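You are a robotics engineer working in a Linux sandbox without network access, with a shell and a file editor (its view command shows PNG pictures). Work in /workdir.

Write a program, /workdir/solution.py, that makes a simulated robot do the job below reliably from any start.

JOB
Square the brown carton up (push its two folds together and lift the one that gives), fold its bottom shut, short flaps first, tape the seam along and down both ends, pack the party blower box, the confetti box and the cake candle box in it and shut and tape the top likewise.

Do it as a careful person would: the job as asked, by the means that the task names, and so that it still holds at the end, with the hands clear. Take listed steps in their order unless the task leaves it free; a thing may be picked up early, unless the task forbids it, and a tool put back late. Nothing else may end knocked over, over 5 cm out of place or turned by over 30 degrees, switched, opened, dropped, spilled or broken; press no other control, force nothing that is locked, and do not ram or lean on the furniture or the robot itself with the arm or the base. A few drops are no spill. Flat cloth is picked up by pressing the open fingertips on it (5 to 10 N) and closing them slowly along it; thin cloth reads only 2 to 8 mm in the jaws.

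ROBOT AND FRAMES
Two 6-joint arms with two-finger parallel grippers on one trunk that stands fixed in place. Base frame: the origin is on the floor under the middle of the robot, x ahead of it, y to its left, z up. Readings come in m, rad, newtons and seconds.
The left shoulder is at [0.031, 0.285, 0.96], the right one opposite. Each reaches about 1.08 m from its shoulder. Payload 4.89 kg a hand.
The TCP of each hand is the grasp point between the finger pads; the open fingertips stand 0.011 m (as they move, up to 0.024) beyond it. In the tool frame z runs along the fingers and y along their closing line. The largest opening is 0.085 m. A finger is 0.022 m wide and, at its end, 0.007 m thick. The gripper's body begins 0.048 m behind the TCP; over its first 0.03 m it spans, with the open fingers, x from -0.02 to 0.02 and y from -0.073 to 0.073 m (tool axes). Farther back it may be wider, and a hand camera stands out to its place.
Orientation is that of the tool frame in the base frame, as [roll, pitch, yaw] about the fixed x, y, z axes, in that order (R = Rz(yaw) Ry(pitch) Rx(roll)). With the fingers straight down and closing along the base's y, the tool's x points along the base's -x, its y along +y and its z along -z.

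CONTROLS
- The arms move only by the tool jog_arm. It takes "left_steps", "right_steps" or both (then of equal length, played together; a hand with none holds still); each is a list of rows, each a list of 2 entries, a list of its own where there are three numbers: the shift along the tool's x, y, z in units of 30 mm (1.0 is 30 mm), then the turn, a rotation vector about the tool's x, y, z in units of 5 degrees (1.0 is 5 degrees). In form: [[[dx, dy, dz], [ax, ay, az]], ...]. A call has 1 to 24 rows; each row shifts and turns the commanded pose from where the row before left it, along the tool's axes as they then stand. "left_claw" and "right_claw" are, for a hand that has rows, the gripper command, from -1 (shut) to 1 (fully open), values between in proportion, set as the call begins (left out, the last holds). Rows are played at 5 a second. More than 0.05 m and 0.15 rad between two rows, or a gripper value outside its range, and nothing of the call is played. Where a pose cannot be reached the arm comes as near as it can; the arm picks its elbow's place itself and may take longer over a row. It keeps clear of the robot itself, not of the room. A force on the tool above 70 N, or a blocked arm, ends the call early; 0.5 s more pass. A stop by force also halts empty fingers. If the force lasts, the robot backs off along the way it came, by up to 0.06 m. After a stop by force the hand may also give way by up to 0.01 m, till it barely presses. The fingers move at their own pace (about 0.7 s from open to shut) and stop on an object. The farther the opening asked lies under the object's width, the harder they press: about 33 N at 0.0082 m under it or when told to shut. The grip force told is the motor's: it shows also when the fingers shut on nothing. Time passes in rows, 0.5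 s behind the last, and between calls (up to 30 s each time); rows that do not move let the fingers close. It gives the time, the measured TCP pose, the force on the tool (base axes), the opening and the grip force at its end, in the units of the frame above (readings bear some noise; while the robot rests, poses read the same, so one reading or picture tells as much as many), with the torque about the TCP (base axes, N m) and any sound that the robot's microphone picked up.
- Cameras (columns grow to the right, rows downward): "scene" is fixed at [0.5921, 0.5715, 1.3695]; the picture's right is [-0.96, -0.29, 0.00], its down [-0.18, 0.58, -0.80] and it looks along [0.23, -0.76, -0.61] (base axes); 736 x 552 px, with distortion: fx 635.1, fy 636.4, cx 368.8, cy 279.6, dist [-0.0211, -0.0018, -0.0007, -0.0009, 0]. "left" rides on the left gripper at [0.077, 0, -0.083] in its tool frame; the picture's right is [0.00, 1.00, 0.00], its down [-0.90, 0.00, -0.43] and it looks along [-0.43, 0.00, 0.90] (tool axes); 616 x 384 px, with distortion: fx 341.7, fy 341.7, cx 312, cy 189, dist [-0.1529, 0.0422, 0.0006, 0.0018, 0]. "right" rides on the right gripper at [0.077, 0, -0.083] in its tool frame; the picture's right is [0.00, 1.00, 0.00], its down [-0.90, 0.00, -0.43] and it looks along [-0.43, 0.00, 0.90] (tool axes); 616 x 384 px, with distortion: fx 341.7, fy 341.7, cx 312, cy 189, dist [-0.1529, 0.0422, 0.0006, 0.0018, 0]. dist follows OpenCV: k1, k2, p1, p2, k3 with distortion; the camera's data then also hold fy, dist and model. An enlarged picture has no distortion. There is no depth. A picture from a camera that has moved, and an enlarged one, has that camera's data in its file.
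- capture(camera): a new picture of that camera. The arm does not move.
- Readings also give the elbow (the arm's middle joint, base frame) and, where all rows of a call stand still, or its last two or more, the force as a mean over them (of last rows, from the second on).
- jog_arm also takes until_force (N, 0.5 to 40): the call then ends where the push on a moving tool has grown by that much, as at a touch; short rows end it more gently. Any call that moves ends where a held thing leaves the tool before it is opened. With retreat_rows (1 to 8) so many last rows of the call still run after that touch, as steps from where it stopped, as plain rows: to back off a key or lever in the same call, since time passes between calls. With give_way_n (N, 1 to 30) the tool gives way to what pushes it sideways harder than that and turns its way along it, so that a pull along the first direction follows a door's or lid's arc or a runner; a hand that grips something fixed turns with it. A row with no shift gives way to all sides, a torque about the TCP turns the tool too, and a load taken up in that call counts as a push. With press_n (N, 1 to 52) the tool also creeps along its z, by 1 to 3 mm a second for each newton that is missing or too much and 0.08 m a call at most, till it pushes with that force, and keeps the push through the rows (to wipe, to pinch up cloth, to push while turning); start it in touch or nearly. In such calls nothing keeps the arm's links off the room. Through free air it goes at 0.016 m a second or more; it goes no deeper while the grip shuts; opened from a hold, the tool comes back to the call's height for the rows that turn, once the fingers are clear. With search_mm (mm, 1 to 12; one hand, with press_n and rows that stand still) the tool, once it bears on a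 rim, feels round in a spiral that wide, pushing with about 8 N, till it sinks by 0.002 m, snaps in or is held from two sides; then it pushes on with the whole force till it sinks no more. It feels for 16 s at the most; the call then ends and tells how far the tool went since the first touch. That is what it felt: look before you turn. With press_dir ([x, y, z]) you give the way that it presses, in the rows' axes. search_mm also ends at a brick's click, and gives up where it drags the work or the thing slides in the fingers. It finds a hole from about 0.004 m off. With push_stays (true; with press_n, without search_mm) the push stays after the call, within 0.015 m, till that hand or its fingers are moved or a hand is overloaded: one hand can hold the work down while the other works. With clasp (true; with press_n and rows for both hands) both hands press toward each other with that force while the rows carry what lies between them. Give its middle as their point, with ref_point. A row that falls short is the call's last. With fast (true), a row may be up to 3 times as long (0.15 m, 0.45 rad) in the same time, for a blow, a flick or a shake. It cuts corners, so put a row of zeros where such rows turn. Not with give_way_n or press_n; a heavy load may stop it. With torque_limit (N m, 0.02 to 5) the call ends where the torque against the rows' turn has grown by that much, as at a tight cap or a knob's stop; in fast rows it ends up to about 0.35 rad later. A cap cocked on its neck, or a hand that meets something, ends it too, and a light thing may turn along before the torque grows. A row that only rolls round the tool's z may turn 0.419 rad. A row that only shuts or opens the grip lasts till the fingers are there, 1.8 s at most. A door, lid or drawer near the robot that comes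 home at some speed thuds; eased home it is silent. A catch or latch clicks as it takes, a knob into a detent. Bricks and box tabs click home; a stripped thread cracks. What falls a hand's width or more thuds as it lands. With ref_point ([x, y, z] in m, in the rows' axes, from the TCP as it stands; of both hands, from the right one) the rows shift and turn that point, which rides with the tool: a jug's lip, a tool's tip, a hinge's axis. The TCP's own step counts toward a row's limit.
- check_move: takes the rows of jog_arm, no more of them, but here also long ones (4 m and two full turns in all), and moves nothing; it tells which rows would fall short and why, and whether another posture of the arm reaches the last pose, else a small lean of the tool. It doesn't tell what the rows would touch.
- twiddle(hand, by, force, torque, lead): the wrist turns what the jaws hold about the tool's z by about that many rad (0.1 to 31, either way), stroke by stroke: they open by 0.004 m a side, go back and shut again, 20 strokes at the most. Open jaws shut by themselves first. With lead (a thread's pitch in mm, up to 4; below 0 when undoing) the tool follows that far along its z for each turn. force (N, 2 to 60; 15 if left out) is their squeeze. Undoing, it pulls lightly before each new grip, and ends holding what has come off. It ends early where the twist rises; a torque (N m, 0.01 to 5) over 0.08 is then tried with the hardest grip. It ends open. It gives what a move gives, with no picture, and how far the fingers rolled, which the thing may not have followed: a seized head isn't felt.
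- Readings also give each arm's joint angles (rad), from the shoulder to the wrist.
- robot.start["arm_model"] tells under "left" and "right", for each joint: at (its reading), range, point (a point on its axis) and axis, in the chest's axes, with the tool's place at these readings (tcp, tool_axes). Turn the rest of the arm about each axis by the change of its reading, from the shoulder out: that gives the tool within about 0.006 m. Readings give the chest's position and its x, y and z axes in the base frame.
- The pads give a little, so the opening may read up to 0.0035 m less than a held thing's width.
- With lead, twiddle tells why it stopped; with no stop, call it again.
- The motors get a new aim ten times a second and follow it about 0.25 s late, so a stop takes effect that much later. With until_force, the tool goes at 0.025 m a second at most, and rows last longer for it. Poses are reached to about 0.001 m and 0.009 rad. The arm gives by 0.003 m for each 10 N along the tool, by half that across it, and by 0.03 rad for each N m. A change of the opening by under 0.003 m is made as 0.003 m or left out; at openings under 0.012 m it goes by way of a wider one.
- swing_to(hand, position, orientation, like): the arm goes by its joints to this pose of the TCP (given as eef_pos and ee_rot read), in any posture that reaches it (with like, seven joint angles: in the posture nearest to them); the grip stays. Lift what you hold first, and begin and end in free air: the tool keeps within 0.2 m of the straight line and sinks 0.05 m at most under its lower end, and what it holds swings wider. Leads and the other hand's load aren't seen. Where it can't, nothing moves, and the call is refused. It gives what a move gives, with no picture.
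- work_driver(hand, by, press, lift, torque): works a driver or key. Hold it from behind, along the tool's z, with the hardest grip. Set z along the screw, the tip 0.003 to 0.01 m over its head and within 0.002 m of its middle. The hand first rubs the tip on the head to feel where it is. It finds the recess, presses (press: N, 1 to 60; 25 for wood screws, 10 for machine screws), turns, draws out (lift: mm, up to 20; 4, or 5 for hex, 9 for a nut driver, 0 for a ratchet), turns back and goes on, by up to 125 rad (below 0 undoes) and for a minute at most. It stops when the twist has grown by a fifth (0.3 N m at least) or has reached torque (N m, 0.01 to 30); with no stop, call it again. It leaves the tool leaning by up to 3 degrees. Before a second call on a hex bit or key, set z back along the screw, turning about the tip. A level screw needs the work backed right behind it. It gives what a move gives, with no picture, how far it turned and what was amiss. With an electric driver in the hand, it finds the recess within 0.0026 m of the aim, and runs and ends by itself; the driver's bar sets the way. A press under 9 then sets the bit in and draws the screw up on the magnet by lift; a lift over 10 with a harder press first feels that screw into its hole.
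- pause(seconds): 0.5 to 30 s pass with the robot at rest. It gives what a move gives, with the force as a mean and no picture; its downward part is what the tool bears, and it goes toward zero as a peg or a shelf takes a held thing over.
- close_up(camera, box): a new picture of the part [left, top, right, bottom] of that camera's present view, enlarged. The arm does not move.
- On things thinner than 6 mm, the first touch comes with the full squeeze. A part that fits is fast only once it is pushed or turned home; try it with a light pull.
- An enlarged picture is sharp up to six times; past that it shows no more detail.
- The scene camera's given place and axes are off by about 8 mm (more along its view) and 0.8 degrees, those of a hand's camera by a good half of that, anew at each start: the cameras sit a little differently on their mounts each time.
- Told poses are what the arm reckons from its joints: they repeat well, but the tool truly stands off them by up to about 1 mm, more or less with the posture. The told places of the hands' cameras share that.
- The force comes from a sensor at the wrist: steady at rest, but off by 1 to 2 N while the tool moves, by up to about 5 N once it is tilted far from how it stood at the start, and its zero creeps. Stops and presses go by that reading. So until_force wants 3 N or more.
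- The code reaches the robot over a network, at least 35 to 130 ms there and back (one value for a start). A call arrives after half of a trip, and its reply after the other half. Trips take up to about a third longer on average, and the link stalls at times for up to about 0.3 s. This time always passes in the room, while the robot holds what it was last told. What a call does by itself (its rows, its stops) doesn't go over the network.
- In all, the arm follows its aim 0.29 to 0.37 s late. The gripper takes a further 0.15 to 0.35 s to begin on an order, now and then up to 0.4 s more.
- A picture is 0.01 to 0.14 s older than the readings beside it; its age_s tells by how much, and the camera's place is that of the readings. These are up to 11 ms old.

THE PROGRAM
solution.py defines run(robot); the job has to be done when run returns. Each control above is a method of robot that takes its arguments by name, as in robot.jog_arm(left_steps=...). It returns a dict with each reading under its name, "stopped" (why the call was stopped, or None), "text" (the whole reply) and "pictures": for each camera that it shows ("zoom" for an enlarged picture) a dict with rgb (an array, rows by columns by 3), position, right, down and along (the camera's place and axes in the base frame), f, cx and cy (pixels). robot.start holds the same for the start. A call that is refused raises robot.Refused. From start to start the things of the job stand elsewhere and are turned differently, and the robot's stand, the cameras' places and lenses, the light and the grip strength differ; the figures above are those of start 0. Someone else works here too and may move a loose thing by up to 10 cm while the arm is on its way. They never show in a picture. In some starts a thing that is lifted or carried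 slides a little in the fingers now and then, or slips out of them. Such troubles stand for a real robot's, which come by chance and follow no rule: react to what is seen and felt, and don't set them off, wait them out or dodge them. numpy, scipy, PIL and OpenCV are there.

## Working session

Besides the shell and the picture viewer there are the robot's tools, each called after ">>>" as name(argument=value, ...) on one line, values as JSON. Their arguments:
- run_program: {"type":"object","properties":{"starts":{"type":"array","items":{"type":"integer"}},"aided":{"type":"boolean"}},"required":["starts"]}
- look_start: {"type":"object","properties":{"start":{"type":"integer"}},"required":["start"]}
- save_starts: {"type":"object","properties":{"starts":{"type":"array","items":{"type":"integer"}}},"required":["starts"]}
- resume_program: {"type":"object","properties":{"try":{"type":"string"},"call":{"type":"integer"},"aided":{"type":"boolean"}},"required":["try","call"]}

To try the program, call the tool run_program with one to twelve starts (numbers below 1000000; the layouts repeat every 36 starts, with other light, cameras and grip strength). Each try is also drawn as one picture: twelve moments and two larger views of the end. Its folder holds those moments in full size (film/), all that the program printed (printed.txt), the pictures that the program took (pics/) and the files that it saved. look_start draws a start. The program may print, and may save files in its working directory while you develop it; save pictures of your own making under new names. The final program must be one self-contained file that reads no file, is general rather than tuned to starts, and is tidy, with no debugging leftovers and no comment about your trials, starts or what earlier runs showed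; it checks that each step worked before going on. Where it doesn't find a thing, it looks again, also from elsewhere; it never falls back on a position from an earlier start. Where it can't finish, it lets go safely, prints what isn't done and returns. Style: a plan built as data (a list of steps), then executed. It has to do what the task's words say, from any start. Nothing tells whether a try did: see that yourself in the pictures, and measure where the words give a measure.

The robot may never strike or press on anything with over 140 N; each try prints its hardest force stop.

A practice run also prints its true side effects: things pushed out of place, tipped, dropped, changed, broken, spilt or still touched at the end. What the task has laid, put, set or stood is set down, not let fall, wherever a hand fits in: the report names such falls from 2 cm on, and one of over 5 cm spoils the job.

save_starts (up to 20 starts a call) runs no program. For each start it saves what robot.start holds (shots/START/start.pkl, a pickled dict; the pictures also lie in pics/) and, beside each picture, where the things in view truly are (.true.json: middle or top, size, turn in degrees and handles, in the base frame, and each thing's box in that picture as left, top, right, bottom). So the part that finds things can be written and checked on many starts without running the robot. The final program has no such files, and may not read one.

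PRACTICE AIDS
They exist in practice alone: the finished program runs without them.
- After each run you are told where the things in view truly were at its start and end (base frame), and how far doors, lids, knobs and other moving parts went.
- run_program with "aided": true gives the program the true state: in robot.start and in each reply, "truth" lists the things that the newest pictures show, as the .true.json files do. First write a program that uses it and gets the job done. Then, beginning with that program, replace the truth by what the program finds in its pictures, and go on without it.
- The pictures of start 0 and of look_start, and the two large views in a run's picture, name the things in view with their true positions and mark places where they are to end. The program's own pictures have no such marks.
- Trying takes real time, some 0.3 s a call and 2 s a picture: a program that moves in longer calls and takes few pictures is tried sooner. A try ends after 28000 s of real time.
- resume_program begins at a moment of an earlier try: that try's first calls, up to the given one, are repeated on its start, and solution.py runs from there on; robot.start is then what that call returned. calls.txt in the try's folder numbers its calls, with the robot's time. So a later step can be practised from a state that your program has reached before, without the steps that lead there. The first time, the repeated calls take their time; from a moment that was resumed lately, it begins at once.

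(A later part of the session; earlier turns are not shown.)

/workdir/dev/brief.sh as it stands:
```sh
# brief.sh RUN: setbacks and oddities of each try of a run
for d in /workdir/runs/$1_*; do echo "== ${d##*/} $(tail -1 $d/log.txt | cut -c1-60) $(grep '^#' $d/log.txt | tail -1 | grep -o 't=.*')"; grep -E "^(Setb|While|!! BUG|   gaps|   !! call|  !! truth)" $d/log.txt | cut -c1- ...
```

>>> run_program(starts=[1061,1038,1039,1040,1041,1012,1015,1017,1021,1032,1037,1042], aided=true)

```text
start 1061: the program ran to its end; ended at 1029 s after 429 calls; force stops 0; side effects: none; picture: runs/059_start1061/film.png
truly, at the start (base frame, m): brown carton middle [0.816, -0.034, 0.742], turned -105.0 degrees; party blower box middle [0.802, 0.274, 0.768], turned -158.0 degrees; brown carton inside top [0.773, -0.022, 0.818], turned -105.0 degrees; confetti box middle [0.839, 0.187, 0.767], turned -154.0 degrees; cake candle box middle [0.764, 0.362, 0.763], turned -158.0 degrees; brown carton back bottom flap middle [0.691, -0.156, 0.751], turned to 0.0 degrees (shut 90.0, open 0.0); brown carton right bottom flap middle [0.686, -0.191, 0.744], turned to -0.0 degrees (shut 90.0, open 0.0); brown carton right wall middle [0.768, -0.213, 0.744], turned to 2.0 degrees (shut 90.0, open 0.0); brown carton back wall middle [0.777, -0.178, 0.751], turned to 178.0 degrees (shut 90.0, open 0.0); brown carton right top flap middle [0.85, -0.234, 0.744], turned to -0.0 degrees (shut 90.0, open 0.0); brown carton front bottom flap middle [0.73, -0.011, 0.742], turned to 0.0 degrees (shut 90.0, open 0.0); brown carton back top flap middle [0.863, -0.201, 0.751], turned to 0.0 degrees (shut 90.0, open 0.0); order board middle [0.802, 0.274, 0.745], turned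 -157.0 degrees; brown carton left bottom flap middle [0.743, 0.022, 0.748], turned to 0.0 degrees (shut 90.0, open 0.0); brown carton left wall middle [0.825, 0.0, 0.748], turned to 2.0 degrees (shut 90.0, open 0.0); brown carton front top flap middle [0.902, -0.056, 0.742], turned to 0.0 degrees (shut 90.0, open 0.0)
truly, at the end (base frame, m): brown carton middle [0.75, -0.139, 0.792], turned -39.0 degrees; brown carton back top flap middle [0.678, -0.229, 0.843], turned to 90.3 degrees (shut 90.0, open 0.0); brown carton back wall middle [0.654, -0.259, 0.792], turned to 90.6 degrees (shut 90.0, open 0.0)
truly, parts that move: brown carton back bottom flap turns from 90 (shut) to 0 (open) degrees: 0 at the start, -9.4 to 90.5 on the way, 90 at the end; brown carton right bottom flap turns from 90 (shut) to 0 (open) degrees: -0 at the start, -0 to 172 on the way, 89.7 at the end; brown carton right wall turns from 90 (shut) to 0 (open) degrees: 2 at the start, 2 to 135 on the way, 89.4 at the end; brown carton back wall turns from 90 (shut) to 0 (open) degrees: 178 at the start, 45 to 178 on the way, 90.6 at the end; brown carton right top flap turns from 90 (shut) to 0 (open) degrees: -0 at the start, -0 to 166 on the way, 90 at the end; brown carton front bottom flap turns from 90 (shut) to 0 (open) degrees: 0 at the start, -1.5 to 90.5 on the way, 90 at the end; brown carton back top flap turns from 90 (shut) to 0 (open) degrees: 0 at the start, -65.2 to 90.4 on the way, 90.3 at the end; brown carton left bottom flap turns from 90 (shut) to 0 (open) degrees: 0 at the start, 0 to 158.4 on the way, 89.7 at the end
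The carton is packed and taped.

start 1038: the program ran to its end; ended at 1075 s after 427 calls; force stops 0; side effects: none; picture: runs/059_start1038/film.png
truly, at the start (base frame, m): brown carton middle [0.878, -0.123, 0.742], turned -103.0 degrees; party blower box middle [0.81, 0.206, 0.768], turned -32.0 degrees; brown carton inside top [0.834, -0.113, 0.818], turned -103.0 degrees; confetti box middle [0.857, 0.288, 0.767], turned -28.0 degrees; cake candle box middle [0.762, 0.124, 0.763], turned -32.0 degrees; brown carton back bottom flap middle [0.758, -0.25, 0.751], turned to 0.0 degrees (shut 90.0, open 0.0); brown carton right bottom flap middle [0.755, -0.285, 0.744], turned to -0.0 degrees (shut 90.0, open 0.0); brown carton front bottom flap middle [0.791, -0.104, 0.742], turned to 0.0 degrees (shut 90.0, open 0.0); brown carton back wall middle [0.845, -0.269, 0.751], turned to 178.0 degrees (shut 90.0, open 0.0); brown carton left bottom flap middle [0.802, -0.07, 0.748], turned to 0.0 degrees (shut 90.0, open 0.0); order board middle [0.81, 0.206, 0.745], turned -30.0 degrees; brown carton left wall middle [0.885, -0.089, 0.748], turned to 2.0 degrees (shut 90.0, open 0.0); brown carton back top flap middle [0.932, -0.289, 0.751], turned to 0.0 degrees (shut 90.0, open 0.0)
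truly, at the end (base frame, m): brown carton middle [0.809, -0.106, 0.792], turned -40.0 degrees
truly, parts that move: brown carton back bottom flap turns from 90 (shut) to 0 (open) degrees: 0 at the start, -9.5 to 90.5 on the way, 90 at the end; brown carton right bottom flap turns from 90 (shut) to 0 (open) degrees: -0 at the start, -0 to 171.9 on the way, 89.9 at the end; brown carton front bottom flap turns from 90 (shut) to 0 (open) degrees: 0 at the start, -1.5 to 90.4 on the way, 90 at the end; brown carton back wall turns from 90 (shut) to 0 (open) degrees: 178 at the start, 45 to 178 on the way, 91.1 at the end; brown carton left bottom flap turns from 90 (shut) to 0 (open) degrees: 0 at the start, 0 to 159.5 on the way, 89.7 at the end; brown carton left wall turns from 90 (shut) to 0 (open) degrees: 2 at the start, 2 to 135 on the way, 88.9 at the end; brown carton back top flap turns from 90 (shut) to 0 (open) degrees: 0 at the start, -77.9 to 90.4 on the way, 90.3 at the end; brown carton left top flap turns from 90 (shut) to 0 (open) degrees: 0 at the start, -1 to 163.7 on the way, 90 at the end
The carton is packed and taped.

start 1039: the program ran to its end; ended at 924 s after 383 calls; force stops 0; side effects: none; picture: runs/059_start1039/film.png
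truly, at the start (base frame, m): brown carton middle [0.78, -0.185, 0.742], turned -90.0 degrees; party blower box middle [0.719, 0.09, 0.768], turned -176.0 degrees; brown carton inside top [0.735, -0.185, 0.818], turned -90.0 degrees; confetti box middle [0.728, -0.005, 0.767], turned -172.0 degrees; cake candle box middle [0.71, 0.185, 0.763], turned -176.0 degrees; brown carton back bottom flap middle [0.691, -0.335, 0.751], turned to 0.0 degrees (shut 90.0, open 0.0); brown carton right bottom flap middle [0.695, -0.37, 0.744], turned to -0.0 degrees (shut 90.0, open 0.0); brown carton front bottom flap middle [0.691, -0.185, 0.742], turned to 0.0 degrees (shut 90.0, open 0.0); brown carton back wall middle [0.78, -0.335, 0.751], turned to 178.0 degrees (shut 90.0, open 0.0); brown carton left bottom flap middle [0.695, -0.15, 0.748], turned to 0.0 degrees (shut 90.0, open 0.0); brown carton right wall middle [0.78, -0.37, 0.744], turned to 2.0 degrees (shut 90.0, open 0.0); order board middle [0.719, 0.09, 0.745], turned -174.0 degrees; brown carton left wall middle [0.78, -0.15, 0.748], turned to 2.0 degrees (shut 90.0, open 0.0); brown carton back top flap middle [0.869, -0.335, 0.751], turned to 0.0 degrees (shut 90.0, open 0.0); brown carton right top flap middle [0.865, -0.37, 0.744], turned to -0.0 degrees (shut 90.0, open 0.0); brown carton front top flap middle [0.869, -0.185, 0.742], turned to 0.0 degrees (shut 90.0, open 0.0)
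truly, at the end (base frame, m): brown carton middle [0.731, -0.184, 0.792], turned -37.0 degrees; brown carton back top flap middle [0.665, -0.279, 0.843], turned to 90.3 degrees (shut 90.0, open 0.0); brown carton back wall middle [0.642, -0.309, 0.792], turned to 91.9 degrees (shut 90.0, open 0.0); brown carton left top flap middle [0.628, -0.201, 0.839], turned to 90.0 degrees (shut 90.0, open 0.0); brown carton right top flap middle [0.744, -0.292, 0.839], turned to 90.3 degrees (shut 90.0, open 0.0)
truly, parts that move: brown carton back bottom flap turns from 90 (shut) to 0 (open) degrees: 0 at the start, -9.4 to 90.4 on the way, 90 at the end; brown carton right bottom flap turns from 90 (shut) to 0 (open) degrees: -0 at the start, -0 to 171.9 on the way, 89.8 at the end; brown carton front bottom flap turns from 90 (shut) to 0 (open) degrees: 0 at the start, -1 to 90.3 on the way, 90 at the end; brown carton back wall turns from 90 (shut) to 0 (open) degrees: 178 at the start, 45 to 178 on the way, 91.9 at the end; brown carton left bottom flap turns from 90 (shut) to 0 (open) degrees: 0 at the start, 0 to 161 on the way, 89.7 at the end; brown carton right wall turns from 90 (shut) to 0 (open) degrees: 2 at the start, 2 to 135 on the way, 88.1 at the end; brown carton left wall turns from 90 (shut) to 0 (open) degrees: 2 at the start, 2 to 135 on the way, 88.1 at the end; brown carton back top flap turns from 90 (shut) to 0 (open) degrees: 0 at the start, -65.8 to 90.3 on the way, 90.3 at the end
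The carton is packed and taped.

start 1040: the program ran to its end; ended at 1034 s after 431 calls; force stops 0; side effects: none; picture: runs/059_start1040/film.png
truly, at the start (base frame, m): brown carton middle [0.764, -0.204, 0.742], turned -79.0 degrees; party blower box middle [0.756, 0.086, 0.768], turned 4.0 degrees; brown carton inside top [0.721, -0.213, 0.818], turned -79.0 degrees; confetti box middle [0.747, 0.181, 0.767], turned 8.0 degrees; cake candle box middle [0.765, -0.009, 0.763], turned 4.0 degrees; brown carton back bottom flap middle [0.707, -0.369, 0.751], turned to 0.0 degrees (shut 90.0, open 0.0); brown carton back wall middle [0.794, -0.351, 0.751], turned to 178.0 degrees (shut 90.0, open 0.0); brown carton front bottom flap middle [0.677, -0.222, 0.742], turned to 0.0 degrees (shut 90.0, open 0.0); brown carton left bottom flap middle [0.674, -0.187, 0.748], turned to 0.0 degrees (shut 90.0, open 0.0); brown carton back top flap middle [0.881, -0.334, 0.751], turned to 0.0 degrees (shut 90.0, open 0.0); order board middle [0.756, 0.086, 0.745], turned 5.0 degrees; red tape gun middle [0.819, -0.594, 0.769], turned -13.0 degrees; brown carton left wall middle [0.757, -0.17, 0.748], turned to 2.0 degrees (shut 90.0, open 0.0); brown carton front top flap middle [0.851, -0.187, 0.742], turned to 0.0 degrees (shut 90.0, open 0.0); brown carton left top flap middle [0.841, -0.153, 0.748], turned to 0.0 degrees (shut 90.0, open 0.0)
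truly, at the end (base frame, m): brown carton middle [0.779, -0.136, 0.792], turned -39.0 degrees; brown carton back top flap middle [0.708, -0.227, 0.843], turned to 90.3 degrees (shut 90.0, open 0.0)
truly, parts that move: brown carton back bottom flap turns from 90 (shut) to 0 (open) degrees: 0 at the start, -9.7 to 90.5 on the way, 90 at the end; brown carton back wall turns from 90 (shut) to 0 (open) degrees: 178 at the start, 45 to 178 on the way, 91.2 at the end; brown carton front bottom flap turns from 90 (shut) to 0 (open) degrees: 0 at the start, -0.7 to 90.5 on the way, 90 at the end; brown carton left bottom flap turns from 90 (shut) to 0 (open) degrees: 0 at the start, 0 to 160.5 on the way, 89.7 at the end; brown carton back top flap turns from 90 (shut) to 0 (open) degrees: 0 at the start, -77.3 to 90.3 on the way, 90.3 at the end; brown carton left wall turns from 90 (shut) to 0 (open) degrees: 2 at the start, 2 to 135 on the way, 88.8 at the end; brown carton front top flap turns from 90 (shut) to 0 (open) degrees: 0 at the start, -74 to 90.3 on the way, 90.3 at the end; brown carton left top flap turns from 90 (shut) to 0 (open) degrees: 0 at the start, -0.9 to 162.3 on the way, 90 at the end
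The carton is packed and taped.

start 1041: the program ran to its end; ended at 1042 s after 430 calls; force stops 0; side effects: none; picture: runs/059_start1041/film.png
truly, at the start (base frame, m): party blower box middle [0.86, 0.258, 0.768], turned 70.0 degrees; brown carton inside top [0.8, -0.022, 0.818], turned -83.0 degrees; confetti box middle [0.77, 0.287, 0.767], turned 74.0 degrees; cake candle box middle [0.95, 0.228, 0.763], turned 70.0 degrees; order board middle [0.86, 0.258, 0.745], turned 72.0 degrees; brown carton back bottom flap middle [0.774, -0.176, 0.751], turned to 0.0 degrees (shut 90.0, open 0.0); brown carton right bottom flap middle [0.782, -0.211, 0.744], turned to -0.0 degrees (shut 90.0, open 0.0)
truly, at the end (base frame, m): brown carton middle [0.788, -0.122, 0.792], turned -39.0 degrees
truly, parts that move: brown carton back bottom flap turns from 90 (shut) to 0 (open) degrees: 0 at the start, -9.6 to 90.4 on the way, 90 at the end; brown carton right bottom flap turns from 90 (shut) to 0 (open) degrees: -0 at the start, -0 to 171.9 on the way, 89.7 at the end; brown carton left bottom flap turns from 90 (shut) to 0 (open) degrees: 0 at the start, 0 to 159.6 on the way, 89.7 at the end; brown carton left wall turns from 90 (shut) to 0 (open) degrees: 2 at the start, 2 to 134.9 on the way, 88.4 at the end; brown carton front bottom flap turns from 90 (shut) to 0 (open) degrees: 0 at the start, -1.5 to 90.4 on the way, 90 at the end; brown carton left top flap turns from 90 (shut) to 0 (open) degrees: 0 at the start, -1 to 160.6 on the way, 90 at the end; brown carton front top flap turns from 90 (shut) to 0 (open) degrees: 0 at the start, -52.1 to 90.4 on the way, 90.3 at the end; brown carton back wall turns from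 90 (shut) to 0 (open) degrees: 178 at the start, 45.1 to 178 on the way, 91.6 at the end
The carton is packed and taped.

start 1012: the program ran to its end; ended at 1134 s after 460 calls; force stops 0; side effects: none; picture: runs/059_start1012/film.png
truly, at the start (base frame, m): brown carton middle [0.72, -0.092, 0.742], turned -95.0 degrees; party blower box middle [0.798, 0.199, 0.768], turned -10.0 degrees; brown carton inside top [0.675, -0.088, 0.818], turned -95.0 degrees; confetti box middle [0.811, 0.293, 0.767], turned -6.0 degrees; cake candle box middle [0.784, 0.104, 0.763], turned -10.0 degrees; brown carton back bottom flap middle [0.619, -0.234, 0.751], turned to 0.0 degrees (shut 90.0, open 0.0); brown carton right bottom flap middle [0.62, -0.269, 0.744], turned to -0.0 degrees (shut 90.0, open 0.0); brown carton back wall middle [0.708, -0.241, 0.751], turned to 178.0 degrees (shut 90.0, open 0.0); brown carton right wall middle [0.705, -0.276, 0.744], turned to 2.0 degrees (shut 90.0, open 0.0); brown carton back top flap middle [0.796, -0.248, 0.751], turned to 0.0 degrees (shut 90.0, open 0.0); brown carton right top flap middle [0.789, -0.283, 0.744], turned to -0.0 degrees (shut 90.0, open 0.0); order board middle [0.798, 0.199, 0.745], turned -8.0 degrees; brown carton front bottom flap middle [0.631, -0.084, 0.742], turned to 0.0 degrees (shut 90.0, open 0.0); brown carton left bottom flap middle [0.638, -0.05, 0.748], turned to 0.0 degrees (shut 90.0, open 0.0); brown carton left wall middle [0.723, -0.057, 0.748], turned to 2.0 degrees (shut 90.0, open 0.0); red tape gun middle [0.77, -0.507, 0.769], turned 14.0 degrees
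truly, at the end (base frame, m): brown carton middle [0.775, -0.105, 0.792], turned -39.0 degrees
truly, parts that move: brown carton back bottom flap turns from 90 (shut) to 0 (open) degrees: 0 at the start, -9.5 to 90.4 on the way, 90 at the end; brown carton right bottom flap turns from 90 (shut) to 0 (open) degrees: -0 at the start, -0 to 171.9 on the way, 89.7 at the end; brown carton back wall turns from 90 (shut) to 0 (open) degrees: 178 at the start, 45 to 178 on the way, 92.5 at the end; brown carton right wall turns from 90 (shut) to 0 (open) degrees: 2 at the start, 2 to 135 on the way, 87.5 at the end; brown carton back top flap turns from 90 (shut) to 0 (open) degrees: 0 at the start, -78.2 to 90.3 on the way, 90.3 at the end; brown carton right top flap turns from 90 (shut) to 0 (open) degrees: -0 at the start, -0 to 165.6 on the way, 90 at the end; brown carton front bottom flap turns from 90 (shut) to 0 (open) degrees: 0 at the start, -1 to 90.4 on the way, 90 at the end; brown carton left bottom flap turns from 90 (shut) to 0 (open) degrees: 0 at the start, 0 to 158.6 on the way, 89.7 at the end
Setback while trying to tape the bottom: the tape gun has slipped out of the fingers.
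The carton is packed and taped.

start 1015: the program ran to its end; ended at 1182 s after 497 calls; force stops 0; side effects: none; picture: runs/059_start1015/film.png
truly, at the start (base frame, m): brown carton middle [0.78, -0.235, 0.742], turned -90.0 degrees; party blower box middle [0.721, 0.067, 0.768], turned -157.0 degrees; brown carton inside top [0.735, -0.235, 0.818], turned -90.0 degrees; confetti box middle [0.76, -0.02, 0.767], turned -154.0 degrees; cake candle box middle [0.682, 0.154, 0.763], turned -157.0 degrees; order board middle [0.721, 0.067, 0.745], turned -156.0 degrees; brown carton back bottom flap middle [0.691, -0.385, 0.751], turned to 0.0 degrees (shut 90.0, open 0.0); brown carton back wall middle [0.78, -0.385, 0.751], turned to 178.0 degrees (shut 90.0, open 0.0); brown carton front bottom flap middle [0.691, -0.235, 0.742], turned to 0.0 degrees (shut 90.0, open 0.0); red tape gun middle [0.791, -0.63, 0.769], turned 0.0 degrees; brown carton back top flap middle [0.869, -0.385, 0.751], turned to 0.0 degrees (shut 90.0, open 0.0); brown carton left bottom flap middle [0.695, -0.2, 0.748], turned to 0.0 degrees (shut 90.0, open 0.0); brown carton left wall middle [0.78, -0.2, 0.748], turned to 2.0 degrees (shut 90.0, open 0.0)
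truly, at the end (base frame, m): brown carton middle [0.705, -0.204, 0.792], turned -39.0 degrees; brown carton back top flap middle [0.636, -0.296, 0.843], turned to 90.3 degrees (shut 90.0, open 0.0); brown carton back wall middle [0.612, -0.326, 0.792], turned to 91.6 degrees (shut 90.0, open 0.0); brown carton right top flap middle [0.715, -0.312, 0.839], turned to 90.0 degrees (shut 90.0, open 0.0); brown carton left top flap middle [0.602, -0.218, 0.839], turned to 90.0 degrees (shut 90.0, open 0.0); brown carton front top flap middle [0.681, -0.234, 0.843], turned to 90.3 degrees (shut 90.0, open 0.0)
truly, parts that move: brown carton back bottom flap turns from 90 (shut) to 0 (open) degrees: 0 at the start, -9.3 to 90.4 on the way, 90 at the end; brown carton back wall turns from 90 (shut) to 0 (open) degrees: 178 at the start, 45 to 178 on the way, 91.6 at the end; brown carton front bottom flap turns from 90 (shut) to 0 (open) degrees: 0 at the start, 0 to 90.4 on the way, 90 at the end; brown carton back top flap turns from 90 (shut) to 0 (open) degrees: 0 at the start, -59 to 90.4 on the way, 90.3 at the end; brown carton left bottom flap turns from 90 (shut) to 0 (open) degrees: 0 at the start, 0 to 161.1 on the way, 89.7 at the end; brown carton left wall turns from 90 (shut) to 0 (open) degrees: 2 at the start, 2 to 135 on the way, 88.4 at the end; brown carton left top flap turns from 90 (shut) to 0 (open) degrees: 0 at the start, -1 to 161.9 on the way, 90 at the end; brown carton front top flap turns from 90 (shut) to 0 (open) degrees: 0 at the start, -62.9 to 90.4 on the way, 90.3 at the end
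Setback while trying to tape the bottom: the tape gun has slipped out of the fingers.
Setback while trying to tape the top: the tape gun has swivelled in the fingers.
The carton is packed and taped.

start 1017: the program ran to its end; ended at 1010 s after 423 calls; force stops 0; side effects: none; picture: runs/059_start1017/film.png
truly, at the start (base frame, m): brown carton middle [0.78, -0.185, 0.742], turned -90.0 degrees; party blower box middle [0.714, 0.096, 0.768], turned -5.0 degrees; brown carton inside top [0.735, -0.185, 0.818], turned -90.0 degrees; confetti box middle [0.719, 0.191, 0.767], turned -1.0 degrees; cake candle box middle [0.709, 0.001, 0.763], turned -5.0 degrees; brown carton back bottom flap middle [0.691, -0.335, 0.751], turned to 0.0 degrees (shut 90.0, open 0.0); brown carton right bottom flap middle [0.695, -0.37, 0.744], turned to -0.0 degrees (shut 90.0, open 0.0); brown carton back wall middle [0.78, -0.335, 0.751], turned to 178.0 degrees (shut 90.0, open 0.0); brown carton right wall middle [0.78, -0.371, 0.744], turned to 2.0 degrees (shut 90.0, open 0.0); order board middle [0.714, 0.096, 0.745], turned -3.0 degrees; brown carton back top flap middle [0.869, -0.335, 0.751], turned to 0.0 degrees (shut 90.0, open 0.0); brown carton front bottom flap middle [0.691, -0.185, 0.742], turned to 0.0 degrees (shut 90.0, open 0.0); brown carton right top flap middle [0.865, -0.37, 0.744], turned to -0.0 degrees (shut 90.0, open 0.0); brown carton left bottom flap middle [0.695, -0.15, 0.748], turned to 0.0 degrees (shut 90.0, open 0.0); brown carton left wall middle [0.78, -0.15, 0.748], turned to 2.0 degrees (shut 90.0, open 0.0); red tape gun middle [0.79, -0.58, 0.769], turned 0.0 degrees
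truly, at the end (base frame, m): brown carton middle [0.766, -0.166, 0.792], turned -38.0 degrees; brown carton back top flap middle [0.7, -0.26, 0.843], turned to 90.3 degrees (shut 90.0, open 0.0); brown carton back wall middle [0.677, -0.291, 0.792], turned to 92.2 degrees (shut 90.0, open 0.0)
truly, parts that move: brown carton back bottom flap turns from 90 (shut) to 0 (open) degrees: 0 at the start, -9.5 to 90.4 on the way, 90 at the end; brown carton right bottom flap turns from 90 (shut) to 0 (open) degrees: -0 at the start, -0 to 171.5 on the way, 89.7 at the end; brown carton back wall turns from 90 (shut) to 0 (open) degrees: 178 at the start, 45 to 178 on the way, 92.2 at the end; brown carton right wall turns from 90 (shut) to 0 (open) degrees: 2 at the start, 2 to 135 on the way, 87.8 at the end; brown carton back top flap turns from 90 (shut) to 0 (open) degrees: 0 at the start, -62.7 to 90.3 on the way, 90.3 at the end; brown carton front bottom flap turns from 90 (shut) to 0 (open) degrees: 0 at the start, -0.3 to 90.3 on the way, 90 at the end; brown carton right top flap turns from 90 (shut) to 0 (open) degrees: -0 at the start, -0 to 166.4 on the way, 90 at the end; brown carton left bottom flap turns from 90 (shut) to 0 (open) degrees: 0 at the start, 0 to 161.1 on the way, 89.7 at the end
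Setback while trying to tape the bottom: the tape gun has slipped out of the fingers.
The carton is packed and taped.

start 1021: the program ran to its end; ended at 963 s after 413 calls; force stops 0; side effects: none; picture: runs/059_start1021/film.png
truly, at the start (base frame, m): brown carton middle [0.825, -0.058, 0.742], turned -93.0 degrees; party blower box middle [0.752, 0.279, 0.768], turned 153.0 degrees; brown carton inside top [0.78, -0.056, 0.818], turned -93.0 degrees; confetti box middle [0.712, 0.193, 0.767], turned 157.0 degrees; cake candle box middle [0.793, 0.365, 0.763], turned 153.0 degrees; brown carton back bottom flap middle [0.728, -0.203, 0.751], turned to 0.0 degrees (shut 90.0, open 0.0); brown carton right bottom flap middle [0.73, -0.238, 0.744], turned to -0.0 degrees (shut 90.0, open 0.0); order board middle [0.752, 0.279, 0.745], turned 155.0 degrees; brown carton front bottom flap middle [0.736, -0.053, 0.742], turned to 0.0 degrees (shut 90.0, open 0.0); brown carton back wall middle [0.817, -0.208, 0.751], turned to 178.0 degrees (shut 90.0, open 0.0); brown carton right wall middle [0.815, -0.243, 0.744], turned to 2.0 degrees (shut 90.0, open 0.0); brown carton left bottom flap middle [0.742, -0.019, 0.748], turned to 0.0 degrees (shut 90.0, open 0.0); brown carton left wall middle [0.826, -0.023, 0.748], turned to 2.0 degrees (shut 90.0, open 0.0); brown carton back top flap middle [0.905, -0.213, 0.751], turned to 0.0 degrees (shut 90.0, open 0.0); brown carton right top flap middle [0.899, -0.247, 0.744], turned to -0.0 degrees (shut 90.0, open 0.0); red tape gun middle [0.791, -0.43, 0.769], turned 0.0 degrees
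truly, at the end (base frame, m): brown carton middle [0.743, -0.14, 0.792], turned -38.0 degrees; brown carton back top flap middle [0.677, -0.234, 0.843], turned to 90.3 degrees (shut 90.0, open 0.0); brown carton back wall middle [0.654, -0.265, 0.792], turned to 92.0 degrees (shut 90.0, open 0.0)
truly, parts that move: brown carton back bottom flap turns from 90 (shut) to 0 (open) degrees: 0 at the start, -9.6 to 90.4 on the way, 90 at the end; brown carton right bottom flap turns from 90 (shut) to 0 (open) degrees: -0 at the start, -0 to 171.9 on the way, 89.7 at the end; brown carton front bottom flap turns from 90 (shut) to 0 (open) degrees: 0 at the start, -1.5 to 90.3 on the way, 90 at the end; brown carton back wall turns from 90 (shut) to 0 (open) degrees: 178 at the start, 45 to 178 on the way, 92 at the end; brown carton right wall turns from 90 (shut) to 0 (open) degrees: 2 at the start, 2 to 135 on the way, 88 at the end; brown carton left bottom flap turns from 90 (shut) to 0 (open) degrees: 0 at the start, 0 to 159.5 on the way, 89.7 at the end; brown carton left wall turns from 90 (shut) to 0 (open) degrees: 2 at the start, 2 to 135 on the way, 88 at the end; brown carton back top flap turns from 90 (shut) to 0 (open) degrees: 0 at the start, -65.7 to 90.3 on the way, 90.3 at the end
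The carton is packed and taped.

start 1032: the program ran to its end; ended at 1306 s after 551 calls; force stops 0; side effects: none; picture: runs/059_start1032/film.png
truly, at the start (base frame, m): brown carton middle [0.823, -0.202, 0.742], turned -115.0 degrees; party blower box middle [0.806, 0.138, 0.768], turned -56.0 degrees; brown carton inside top [0.783, -0.183, 0.818], turned -115.0 degrees; confetti box middle [0.884, 0.193, 0.767], turned -52.0 degrees; cake candle box middle [0.729, 0.083, 0.763], turned -56.0 degrees; brown carton right bottom flap middle [0.668, -0.334, 0.744], turned to -0.0 degrees (shut 90.0, open 0.0); brown carton back bottom flap middle [0.679, -0.301, 0.751], turned to 0.0 degrees (shut 90.0, open 0.0); order board middle [0.806, 0.138, 0.745], turned -55.0 degrees; brown carton right wall middle [0.745, -0.37, 0.744], turned to 2.0 degrees (shut 90.0, open 0.0); brown carton back wall middle [0.76, -0.338, 0.751], turned to 178.0 degrees (shut 90.0, open 0.0); brown carton right top flap middle [0.822, -0.406, 0.744], turned to -0.0 degrees (shut 90.0, open 0.0); brown carton back top flap middle [0.841, -0.375, 0.751], turned to 0.0 degrees (shut 90.0, open 0.0); brown carton front bottom flap middle [0.742, -0.165, 0.742], turned to 0.0 degrees (shut 90.0, open 0.0); red tape gun middle [0.805, -0.551, 0.769], turned 2.0 degrees; brown carton left bottom flap middle [0.761, -0.134, 0.748], turned to 0.0 degrees (shut 90.0, open 0.0); brown carton left wall middle [0.838, -0.17, 0.748], turned to 2.0 degrees (shut 90.0, open 0.0)
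truly, at the end (base frame, m): brown carton middle [0.747, -0.141, 0.792], turned -40.0 degrees; party blower box middle [0.702, -0.202, 0.761], turned 50.0 degrees; confetti box middle [0.825, -0.048, 0.756], turned 179.0 degrees; cake candle box middle [0.729, 0.083, 0.763], turned -56.0 degrees; brown carton back top flap middle [0.636, -0.275, 0.876], turned to -31.3 degrees (shut 90.0, open 0.0); brown carton back wall middle [0.649, -0.26, 0.792], turned to 90.8 degrees (shut 90.0, open 0.0)
truly, parts that move: brown carton right bottom flap turns from 90 (shut) to 0 (open) degrees: -0 at the start, -0 to 171.4 on the way, 90 at the end; brown carton back bottom flap turns from 90 (shut) to 0 (open) degrees: 0 at the start, -9.5 to 90.4 on the way, 90.3 at the end; brown carton right wall turns from 90 (shut) to 0 (open) degrees: 2 at the start, 2 to 135 on the way, 89.2 at the end; brown carton back wall turns from 90 (shut) to 0 (open) degrees: 178 at the start, 45 to 178 on the way, 90.8 at the end; brown carton right top flap turns from 90 (shut) to 0 (open) degrees: -0 at the start, -0 to 0.8 on the way, 0.7 at the end; brown carton back top flap turns from 90 (shut) to 0 (open) degrees: 0 at the start, -64.5 to 1.5 on the way, -31.3 at the end; brown carton front bottom flap turns from 90 (shut) to 0 (open) degrees: 0 at the start, -1.5 to 90.5 on the way, 90.3 at the end; brown carton left bottom flap turns from 90 (shut) to 0 (open) degrees: 0 at the start, 0 to 158.6 on the way, 90 at the end
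Setback while trying to pack the confetti box: the confetti box sits askew in the fingers.
Setback while trying to pack the confetti box: the confetti box is not to be seen.
Setback while trying to pack the confetti box: the confetti box is not to be seen.
Setback while trying to pack the confetti box: the confetti box is not to be seen.
Setback while trying to pack the confetti box: the confetti box is not to be seen.
Setback while trying to pack the confetti box: the confetti box is not to be seen.
Setback while trying to pack the confetti box: the confetti box is not to be seen.
Setback while trying to pack the confetti box: the confetti box is not to be seen.
Setback while trying to pack the confetti box: the confetti box is not to be seen.
Not done: pack the confetti box; pack the cake candle box; fold the top's short flaps; fold the top's long flaps; tape the top; put the tape gun back after the top; check the top's tape; take the hands away.

start 1037: the program ran to its end; ended at 1129 s after 476 calls; force stops 0; side effects: none; picture: runs/059_start1037/film.png
truly, at the start (base frame, m): brown carton middle [0.88, -0.235, 0.742], turned -90.0 degrees; party blower box middle [0.877, 0.044, 0.768], turned -110.0 degrees; brown carton inside top [0.835, -0.235, 0.818], turned -90.0 degrees; confetti box middle [0.967, 0.015, 0.767], turned -106.0 degrees; cake candle box middle [0.787, 0.073, 0.763], turned -110.0 degrees; brown carton back bottom flap middle [0.791, -0.385, 0.751], turned to 0.0 degrees (shut 90.0, open 0.0); brown carton front bottom flap middle [0.791, -0.235, 0.742], turned to 0.0 degrees (shut 90.0, open 0.0); brown carton left bottom flap middle [0.795, -0.2, 0.748], turned to 0.0 degrees (shut 90.0, open 0.0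); brown carton right bottom flap middle [0.795, -0.42, 0.744], turned to -0.0 degrees (shut 90.0, open 0.0); brown carton back wall middle [0.88, -0.385, 0.751], turned to 178.0 degrees (shut 90.0, open 0.0); brown carton left wall middle [0.88, -0.2, 0.748], turned to 2.0 degrees (shut 90.0, open 0.0)
truly, at the end (base frame, m): brown carton middle [0.826, -0.134, 0.792], turned -39.0 degrees
truly, parts that move: brown carton back bottom flap turns from 90 (shut) to 0 (open) degrees: 0 at the start, -9.2 to 90.5 on the way, 90 at the end; brown carton front bottom flap turns from 90 (shut) to 0 (open) degrees: 0 at the start, 0 to 90.4 on the way, 90 at the end; brown carton left bottom flap turns from 90 (shut) to 0 (open) degrees: 0 at the start, 0 to 161.9 on the way, 89.7 at the end; brown carton right bottom flap turns from 90 (shut) to 0 (open) degrees: -0 at the start, -0 to 172 on the way, 89.8 at the end; brown carton back wall turns from 90 (shut) to 0 (open) degrees: 178 at the start, 45 to 178 on the way, 91.4 at the end; brown carton left wall turns from 90 (shut) to 0 (open) degrees: 2 at the start, 2 to 135 on the way, 88.6 at the end; brown carton left top flap turns from 90 (shut) to 0 (open) degrees: 0 at the start, -1 to 163 on the way, 90 at the end; brown carton back top flap turns from 90 (shut) to 0 (open) degrees: 0 at the start, -65.8 to 90.3 on the way, 90.3 at the end
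Setback while trying to pack the cake candle box: a hand has met something on its way in.
The carton is packed and taped.

start 1042: the program ran to its end; ended at 1102 s after 461 calls; force stops 0; side effects: none; picture: runs/059_start1042/film.png
truly, at the start (base frame, m): brown carton middle [0.797, -0.113, 0.742], turned -97.0 degrees; party blower box middle [0.784, 0.196, 0.768], turned -25.0 degrees; brown carton inside top [0.753, -0.107, 0.818], turned -97.0 degrees; confetti box middle [0.821, 0.283, 0.767], turned -21.0 degrees; cake candle box middle [0.746, 0.109, 0.763], turned -25.0 degrees; brown carton back bottom flap middle [0.69, -0.25, 0.751], turned to 0.0 degrees (shut 90.0, open 0.0); order board middle [0.784, 0.196, 0.745], turned -23.0 degrees; brown carton right bottom flap middle [0.689, -0.285, 0.744], turned to -0.0 degrees (shut 90.0, open 0.0); brown carton back wall middle [0.778, -0.261, 0.751], turned to 178.0 degrees (shut 90.0, open 0.0); brown carton front bottom flap middle [0.709, -0.101, 0.742], turned to 0.0 degrees (shut 90.0, open 0.0); brown carton left bottom flap middle [0.718, -0.067, 0.748], turned to 0.0 degrees (shut 90.0, open 0.0); brown carton right wall middle [0.774, -0.296, 0.744], turned to 2.0 degrees (shut 90.0, open 0.0); brown carton left wall middle [0.802, -0.078, 0.748], turned to 2.0 degrees (shut 90.0, open 0.0); brown carton back top flap middle [0.866, -0.273, 0.751], turned to 0.0 degrees (shut 90.0, open 0.0); brown carton right top flap middle [0.858, -0.307, 0.744], turned to -0.0 degrees (shut 90.0, open 0.0); brown carton front top flap middle [0.886, -0.124, 0.742], turned to 0.0 degrees (shut 90.0, open 0.0)
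truly, at the end (base frame, m): brown carton middle [0.774, -0.141, 0.792], turned -39.0 degrees; brown carton back top flap middle [0.707, -0.235, 0.843], turned to 90.3 degrees (shut 90.0, open 0.0)
truly, parts that move: brown carton back bottom flap turns from 90 (shut) to 0 (open) degrees: 0 at the start, -10.7 to 90.4 on the way, 90 at the end; brown carton right bottom flap turns from 90 (shut) to 0 (open) degrees: -0 at the start, -0 to 171.9 on the way, 89.7 at the end; brown carton back wall turns from 90 (shut) to 0 (open) degrees: 178 at the start, 45 to 178 on the way, 92.5 at the end; brown carton front bottom flap turns from 90 (shut) to 0 (open) degrees: 0 at the start, -1.5 to 90.4 on the way, 90 at the end; brown carton left bottom flap turns from 90 (shut) to 0 (open) degrees: 0 at the start, 0 to 160.8 on the way, 89.7 at the end; brown carton right wall turns from 90 (shut) to 0 (open) degrees: 2 at the start, 2 to 135 on the way, 87.5 at the end; brown carton left wall turns from 90 (shut) to 0 (open) degrees: 2 at the start, 2 to 135 on the way, 87.5 at the end; brown carton back top flap turns from 90 (shut) to 0 (open) degrees: 0 at the start, -63.4 to 90.3 on the way, 90.3 at the end
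Setback while trying to pack the party blower box: the party blower box was not between the fingers, which read 0.046 m.
The carton is packed and taped.
```

```bash
cd /workdir; bash dev/brief.sh 059; grep -v "^    ~" runs/059_start1032/log.txt | sed -n '/# pack the confetti/,$p' | head -30 | cut -c1-200; echo; grep -B14 -A3 "Setback" runs/059_start1037/log.txt | cut -c1-200; echo; grep -B8 -A8 "Setback" runs/059_start1042/log.txt | cut -c1-200
```

```text
== 059_start1012 The carton is packed and taped. t=1130 call 459
   !! call 127 stopped in row 7 (right hand): the held thing left the tool; the commanded pose is now the measured one |
Setback while trying to tape the bottom: the tape gun has slipped out of the fingers.
== 059_start1015 The carton is packed and taped. t=1179 call 496
   !! call 148 stopped in row 7 (right hand): the held thing left the tool; the commanded pose is now the measured one |
Setback while trying to tape the bottom: the tape gun has slipped out of the fingers.
Setback while trying to tape the top: the tape gun has swivelled in the fingers.
== 059_start1017 The carton is packed and taped. t=1006 call 422
   !! call 130 stopped in row 7 (right hand): the held thing left the tool; the commanded pose is now the measured one |
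Setback while trying to tape the bottom: the tape gun has slipped out of the fingers.
== 059_start1021 The carton is packed and taped. t=960 call 412
== 059_start1032 Not done: pack the confetti box; pack the cake candle box; f t=619 call 258
Setback while trying to pack the confetti box: the confetti box sits askew in the fingers.
Setback while trying to pack the confetti box: the confetti box is not to be seen.
Setback while trying to pack the confetti box: the confetti box is not to be seen.
Setback while trying to pack the confetti box: the confetti box is not to be seen.
Setback while trying to pack the confetti box: the confetti box is not to be seen.
Setback while trying to pack the confetti box: the confetti box is not to be seen.
Setback while trying to pack the confetti box: the confetti box is not to be seen.
Setback while trying to pack the confetti box: the confetti box is not to be seen.
Setback while trying to pack the confetti box: the confetti box is not to be seen.
== 059_start1037 The carton is packed and taped. t=1126 call 475
Setback while trying to pack the cake candle box: a hand has met something on its way in.
== 059_start1038 The carton is packed and taped. t=1072 call 426
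== 059_start1039 The carton is packed and taped. t=920 call 382
== 059_start1040 The carton is packed and taped. t=1030 call 430
== 059_start1041 The carton is packed and taped. t=1038 call 429
== 059_start1042 The carton is packed and taped. t=1099 call 460
Setback while trying to pack the party blower box: the party blower box was not between the fingers, which read 0.046 m.
== 059_start1061 The carton is packed and taped. t=1026 call 428
# pack the confetti box t=619 call 258
  box left confetti box [ 0.8 -7.6  0.  -0.1]  match 0.59
   take the confetti box 0.0519 8.0 [ 0.1 -0.1  2. ]
   slide -3.0
  box right confetti box [-3.  -2.   0.  -0.4]  match 0.63
   take the confetti box 0.0525 11.1 [0.6 0.6 2.6]
   slide -54.0
Setback while trying to pack the confetti box: the confetti box sits askew in the fingers.
   slide -54.0
  carton (0.7011 -0.2029) h49.6 c91 f-29 -2 -26 4  shares 0.78 moved [-2.  0.] err [-0. -4. -0.  0.  3. -1. -0.  3.]
   low match gun 0.00
   low match gun 0.00
   low match confetti box 0.30
   low match confetti box 0.01
  carton (0.7010 -0.2029) h49.7 c91 f-29 -2 -26 3  shares 0.75 moved [0. 0.] err [-0. -4. -0.  0.  2. -1. -0.  2.]
   low match gun 0.00
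   low match gun 0.00
   low match confetti box 0.01
Setback while trying to pack the confetti box: the confetti box is not to be seen.
  carton (0.7011 -0.2030) h49.6 c91 f-29 -2 -26 3  shares 0.78 moved [-0. -0.] err [-0. -4. -0.  0.  2. -1. -0.  3.]
   low match gun 0.00
   low match gun 0.00
   low match confetti box 0.00
  carton (0.7010 -0.2029) h49.6 c91 f-29 -2 -27 3  shares 0.75 moved [0. 0.] err [-0. -4. -0.  0.  2. -1. -1.  2.]
   low match gun 0.00
   low match gun 0.00
   low match confetti box 0.01
Setback while trying to pack the confetti box: the confetti box is not to be seen.
  carton (0.7013 -0.2027) h49.6 c91 f-30 -2 -26 3  shares 0.79 moved [ 0. -0.] err [ 0. -4. -0.  0.  2. -1. -0.  2.]
   low match gun 0.00

    ~ 321 approach:289 r [ 0.1 -0.6 -0.7] [-1.  0. -0.] 0.0517  
    ~ 322 set_box_down:1593 r [ 0.3 -0.5  0.7] [-1.  0. -0.] 0.0517 stopped in row 9 (right hand): the f 
    ~ 323 grip:296 r [ 0.1 -0.4  0. ] [-0.  0. -0.] 0.0687  
    ~ 324 set_box_down:1596 r [-0.  -0.4  0. ] [-0.  0.  0.] 0.0687  
  box right confetti box [-0.3  0.6  0.5 -1.2]  match 0.56 in carton [-0.6  0.8 -0.8]
    ~ 326 travel:383 r [ 1.  -0.2 -0.3] [-1.  0. -0.] 0.0847  
    ~ 328 travel:383 r [ 0.4 -0.2  0. ] [-0.  1. -0.] 0.0847  
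  carton (0.7791 -0.1955) h49.6 c92 f-31 -2 -26 2  shares 0.82 moved [ 0. -1.] err [-2. -0.  0.  0.  1. -1.  1.  1.]
# pack the cake candle box t=780 call 329
    ~ 330 travel:383 r [ 0.3 -0.3 -0.1] [ 0. -0. -0.] 0.0799  
    ~ 331 travel:383 r [ 0.4 -0.3 -0.1] [ 1. -1. -0.] 0.0799  
  box right cake candle box [ 0.  -2.3  0.   1.4]  match 0.64
    ~ 333 pick_box:1572 r [-0.1 -0.3  0.1] [ 0.  0. -0.] 0.0799  
    ~ 334 approach:289 r [-0.8  0.1  2.5] [-1. -1. -0.] 0.0802 stopped in row 3 (right hand): the f 
Setback while trying to pack the cake candle box: a hand has met something on its way in.
    ~ 335 back_off:393 l [0.5 0.  0.7] [ 1.  1. -0.] 0.0853  
    ~ 336 back_off:393 r [ 0.3 -0.3 -0.1] [ 0. -0. -0.] 0.0799  
    ~ 337 travel:383 r [ 0.2 -0.4 -0.5] [ 1.  0. -0.] 0.0799  

    ~ 245 travel:383 l [-0.2 -0.3  0. ] [-0.  0.  0.] 0.0668  
    ~ 246 travel:383 r [ 0.1 -0.6  0.7] [ 0. -1. -0.] 0.0804  
    ~ 247 travel:383 r [ 0.4  0.2 -0.4] [-1. -0. -0.] 0.0804  
  box right party blower box [-1.5 -0.5  0.5  0.4]  match 0.62
    ~ 249 pick_box:1572 r [ 0.4 -0.6 -0.2] [ 0. -1.  0.] 0.0804  
    ~ 250 approach:289 r [-0.2 -0.4  0.3] [ 1. -0.  0.] 0.0804  
    ~ 251 grip:296 r [-0.1 -0.2  0.1] [ 1. -0.  0.] 0.0464  
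    ~ 252 grip:296 r [-0.1 -0.3  0.3] [ 1. -0.  0.] 0.0712  
Setback while trying to pack the party blower box: the party blower box was not between the fingers, which read 0.046 m.
    ~ 253 back_off:393 l [ 0.2 -0.4  0. ] [-0.  1.  0.] 0.0668  
    ~ 254 back_off:393 r [ 0.3 -0.7  0.1] [ 0. -1.  0.] 0.0712  
    ~ 255 travel:383 r [ 0.3 -0.1  0.5] [-1.  1.  0.] 0.0712  
    ~ 256 travel:383 r [ 0.4 -0.8  0.2] [-0.  1.  0.] 0.0712  
    ~ 257 travel:383 l [ 0.2  0.3 -0.1] [ 1. -0.  0.] 0.0848  
    ~ 259 travel:383 l [ 0.7 -0.2 -0.2] [ 1. -0. -0.] 0.0848  
    ~ 261 travel:383 l [ 0.4  0.2 -0.8] [0. 0. 0.] 0.0848  
    ~ 262 travel:383 l [-0.3  0.1 -0.6] [ 0. -0.  0.] 0.0848  
```

```bash
cd /workdir && grep -B26 -A2 "Setback while trying to tape the top" runs/059_start1015/log.txt | cut -c1-200; echo; sed -n '/# tape the top/,/# put the tape/p' runs/059_start1039/log.txt | tail -42 | cut -c1-160
```

```text
  carton (0.6696 -0.2809) h50.1 c92 f44 90 41 84  shares 0.87 moved [-4. -1.] err [-2.  1. -0.  1. -0.  2. -0. -5.]
# tape the top t=878 call 366
    ~ 368 travel:383 l [ 2.6  1.  -1.4] [ 4. -3. -0.] 0.0752  
    ~ 369 travel:383 l [ 2.4  1.2 -1.5] [ 4. -3. -0.] 0.0752  
    ~ 370 tape_seam:1433 l [1.8 0.8 2.1] [ 3. -3. -0.] 0.0756  
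    ~ 371 tape_seam:1434 l [1.7 0.6 7. ] [ 2. -3. -0.] 0.0513  
    ~ 372 push:324 l [2.1 2.4 9.1] [ 3. -3. -0.] 0.0502  
    ~ 373 push:324 l [ 1.3  1.9 13.5] [ 2. -2. -0.] 0.0505  
    ~ 374 push:324 l [ 1.6  2.4 16.7] [ 2. -3. -0.] 0.0509  
    ~ 375 push:324 l [ 2.   2.7 19.7] [ 2. -3. -0.] 0.0513  
    ~ 376 travel:383 r [-0.2 -0.2 -0.2] [ 0. -1.  0.] 0.0851  
    ~ 378 travel:383 r [-0.2  0.4 -0.9] [ 0. -1.  0.] 0.0851  
  carton (0.6696 -0.2802) h50.3 c92 f92 90 90 90  shares 0.87 moved [1. 0.] err [-1.  1. -0.  0.  2. -0. -0.  0.]
    ~ 380 travel:383 r [-0.9  0.4 -0.3] [-1. -1. -0.] 0.0851  
  gun [ 2.7 -0.3  0.  -0.5]  match 0.80
    ~ 382 travel:383 r [ 0.1  0.8 -0.4] [-1.  0. -0.] 0.0604  
    ~ 383 travel:383 r [ 0.9  1.7 -0.6] [-2.  1. -0.] 0.0604  
    ~ 384 grip_gun:1334 r [ 0.7  1.7 -0.4] [-2.  1. -0.] 0.0604  
    ~ 385 approach:289 r [ 0.9  1.4 -0.4] [-2.  1. -0.] 0.0604  
    ~ 386 grip:296 r [0.4 0.3 0.8] [-2.  1.  1.] 0.0220  
   take the tape gun 0.022 30.7 [0.  0.5 0.8]
  gauge front -2.0
    ~ 388 take_gun:1360 r [ 1.   1.2 -4.9] [-3. -2. -1.] 0.0224  
    ~ 389 travel:383 r [ 0.6 -0.3 -4.6] [ 2.  0. -0.] 0.0220  
    ~ 390 travel:383 r [ 1.  -1.  -4.2] [-2.  3.  1.] 0.0220  
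   gun slid [-154.4    0.   245.2] -81.3 deg miss 0.74
Setback while trying to tape the top: the tape gun has swivelled in the fingers.
    ~ 392 back_off:393 l [ 2.4  1.3 -2.1] [ 4. -4. -0.] 0.0498 stopped in row 6 (left hand): the he 
    ~ 393 back_off:393 l [ 1.8  1.1 -2.4] [ 3. -4. -0.] 0.0498  

    ~ 323 grip_gun:1334 r [-2.3 -0.8 -0.8] [3. 1. 0.] 0.0603  
    ~ 324 approach:289 r [-2.4 -1.  -0.9] [ 4.  1. -0.] 0.0603  
    ~ 325 grip:296 r [-1.9 -1.5 -0.6] [3. 3. 1.] 0.0228  
   take the tape gun 0.0228 25.0 [-0.1 -2.4 -0.6]
  gauge front 2.4
    ~ 327 take_gun:1360 r [-1.9 -0.9 -6. ] [ 2. -1. -1.] 0.0228  
    ~ 328 travel:383 r [-2.5  0.2 -5.2] [-3. -2. -1.] 0.0228  
    ~ 329 travel:383 r [-2.9  1.8 -4.8] [ 2. -4.  1.] 0.0228  
   gun slid [ 0.   0.  -0.7] -0.0 deg miss 0.12
    ~ 331 tape_seam:1446 r [-2.9  1.8 -4.6] [ 2. -4.  1.] 0.0228  
    ~ 332 push:324 r [-2.9  1.5 -4.7] [ 2. -4.  1.] 0.0228  
    ~ 333 push:324 r [-2.7  0.4 -4.9] [ 2. -4. -0.] 0.0228  
    ~ 334 push:324 r [-2.6 -3.3 -5.2] [ 7. -5. -6.] 0.0228  
    ~ 335 push:324 r [-2.4 -5.6 -4.9] [11. -4. -8.] 0.0228  
    ~ 336 tape_seam:1448 r [-3.  -5.  -5.6] [11. -4. -8.] 0.0228  
    ~ 337 tape_seam:1449 r [-3.1  1.5 -4.9] [ 2. -4.  1.] 0.0228  
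   gun slid [-0.6  0.  -3.9] 0.8 deg miss 0.24
    ~ 339 tape_seam:1451 r [-2.8  1.4 -4.5] [ 2. -3.  1.] 0.0228  
    ~ 340 push:324 r [-2.8  1.6 -5. ] [ 2. -4.  1.] 0.0228  
    ~ 341 push:324 r [-2.4  0.6  2.1] [ 2. -3.  1.] 0.0228  
    ~ 342 push:324 r [-2.2  0.6  5.9] [ 2. -3.  1.] 0.0228  
    ~ 343 tape_seam:1454 r [-2.3 -0.2  8.9] [ 1. -4.  1.] 0.0228  
    ~ 344 tape_seam:1456 l [-0.3 -1.5  0.3] [-0.  2.  0.] 0.0000 stopped in row 3 (left hand): the he 
    ~ 345 tape_seam:1456 l [-1.4 -0.9 -0.7] [0. 1. 0.] 0.0000  
    ~ 346 tape_seam:1457 l [-0.9 -1.4 -0.5] [1. 1. 0.] 0.0000  
    ~ 347 push:324 l [-1.2 -1.2 -0.4] [1. 1. 0.] 0.0000  
    ~ 348 push:324 l [-2.1 -0.6  8.1] [1. 1. 0.] 0.0000  
    ~ 349 push:324 l [-2.1  0.6 16.3] [0. 1. 1.] 0.0000  
    ~ 350 push:324 l [-2.2  1.1 19.7] [-0.  1.  1.] 0.0000  
    ~ 351 tape_seam:1460 r [-2.6  1.5 -5. ] [ 2. -4.  1.] 0.0228  
   gun slid [-0.6  0.  -3. ] 0.5 deg miss 0.26
    ~ 353 tape_seam:1463 r [-2.7 -0.7 -5.6] [-1. -4.  2.] 0.0228  
    ~ 354 tape_seam:1463 r [-2.5 -0.5 -5.9] [-1. -4.  2.] 0.0228  
    ~ 355 push:324 r [-2.5  1.  -6.2] [-2. -4.  4.] 0.0224  
    ~ 356 push:324 r [-2.6  5.8 -5.4] [-5. -4.  7.] 0.0224  
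    ~ 357 push:324 r [-3.   6.9 -5.6] [-6. -5.  8.] 0.0224  
    ~ 358 tape_seam:1466 r [-2.7  7.5 -4.8] [-7. -4.  8.] 0.0224  
    ~ 359 tape_seam:1467 r [-1.7 13.2  2. ] [-9. -7.  9.] 0.0228  
    ~ 360 tape_seam:1468 r [-2.4 -0.3 -5.8] [-1. -4.  2.] 0.0224  
    ~ 361 nudge:293 l [-1.1 -1.5 -0.9] [1. 0. 0.] 0.0000  
    ~ 363 travel:383 l [ 0.7 -1.   0.1] [-0.  2.  0.] 0.0000  
# put the tape gun back after the top t=866 call 363
```

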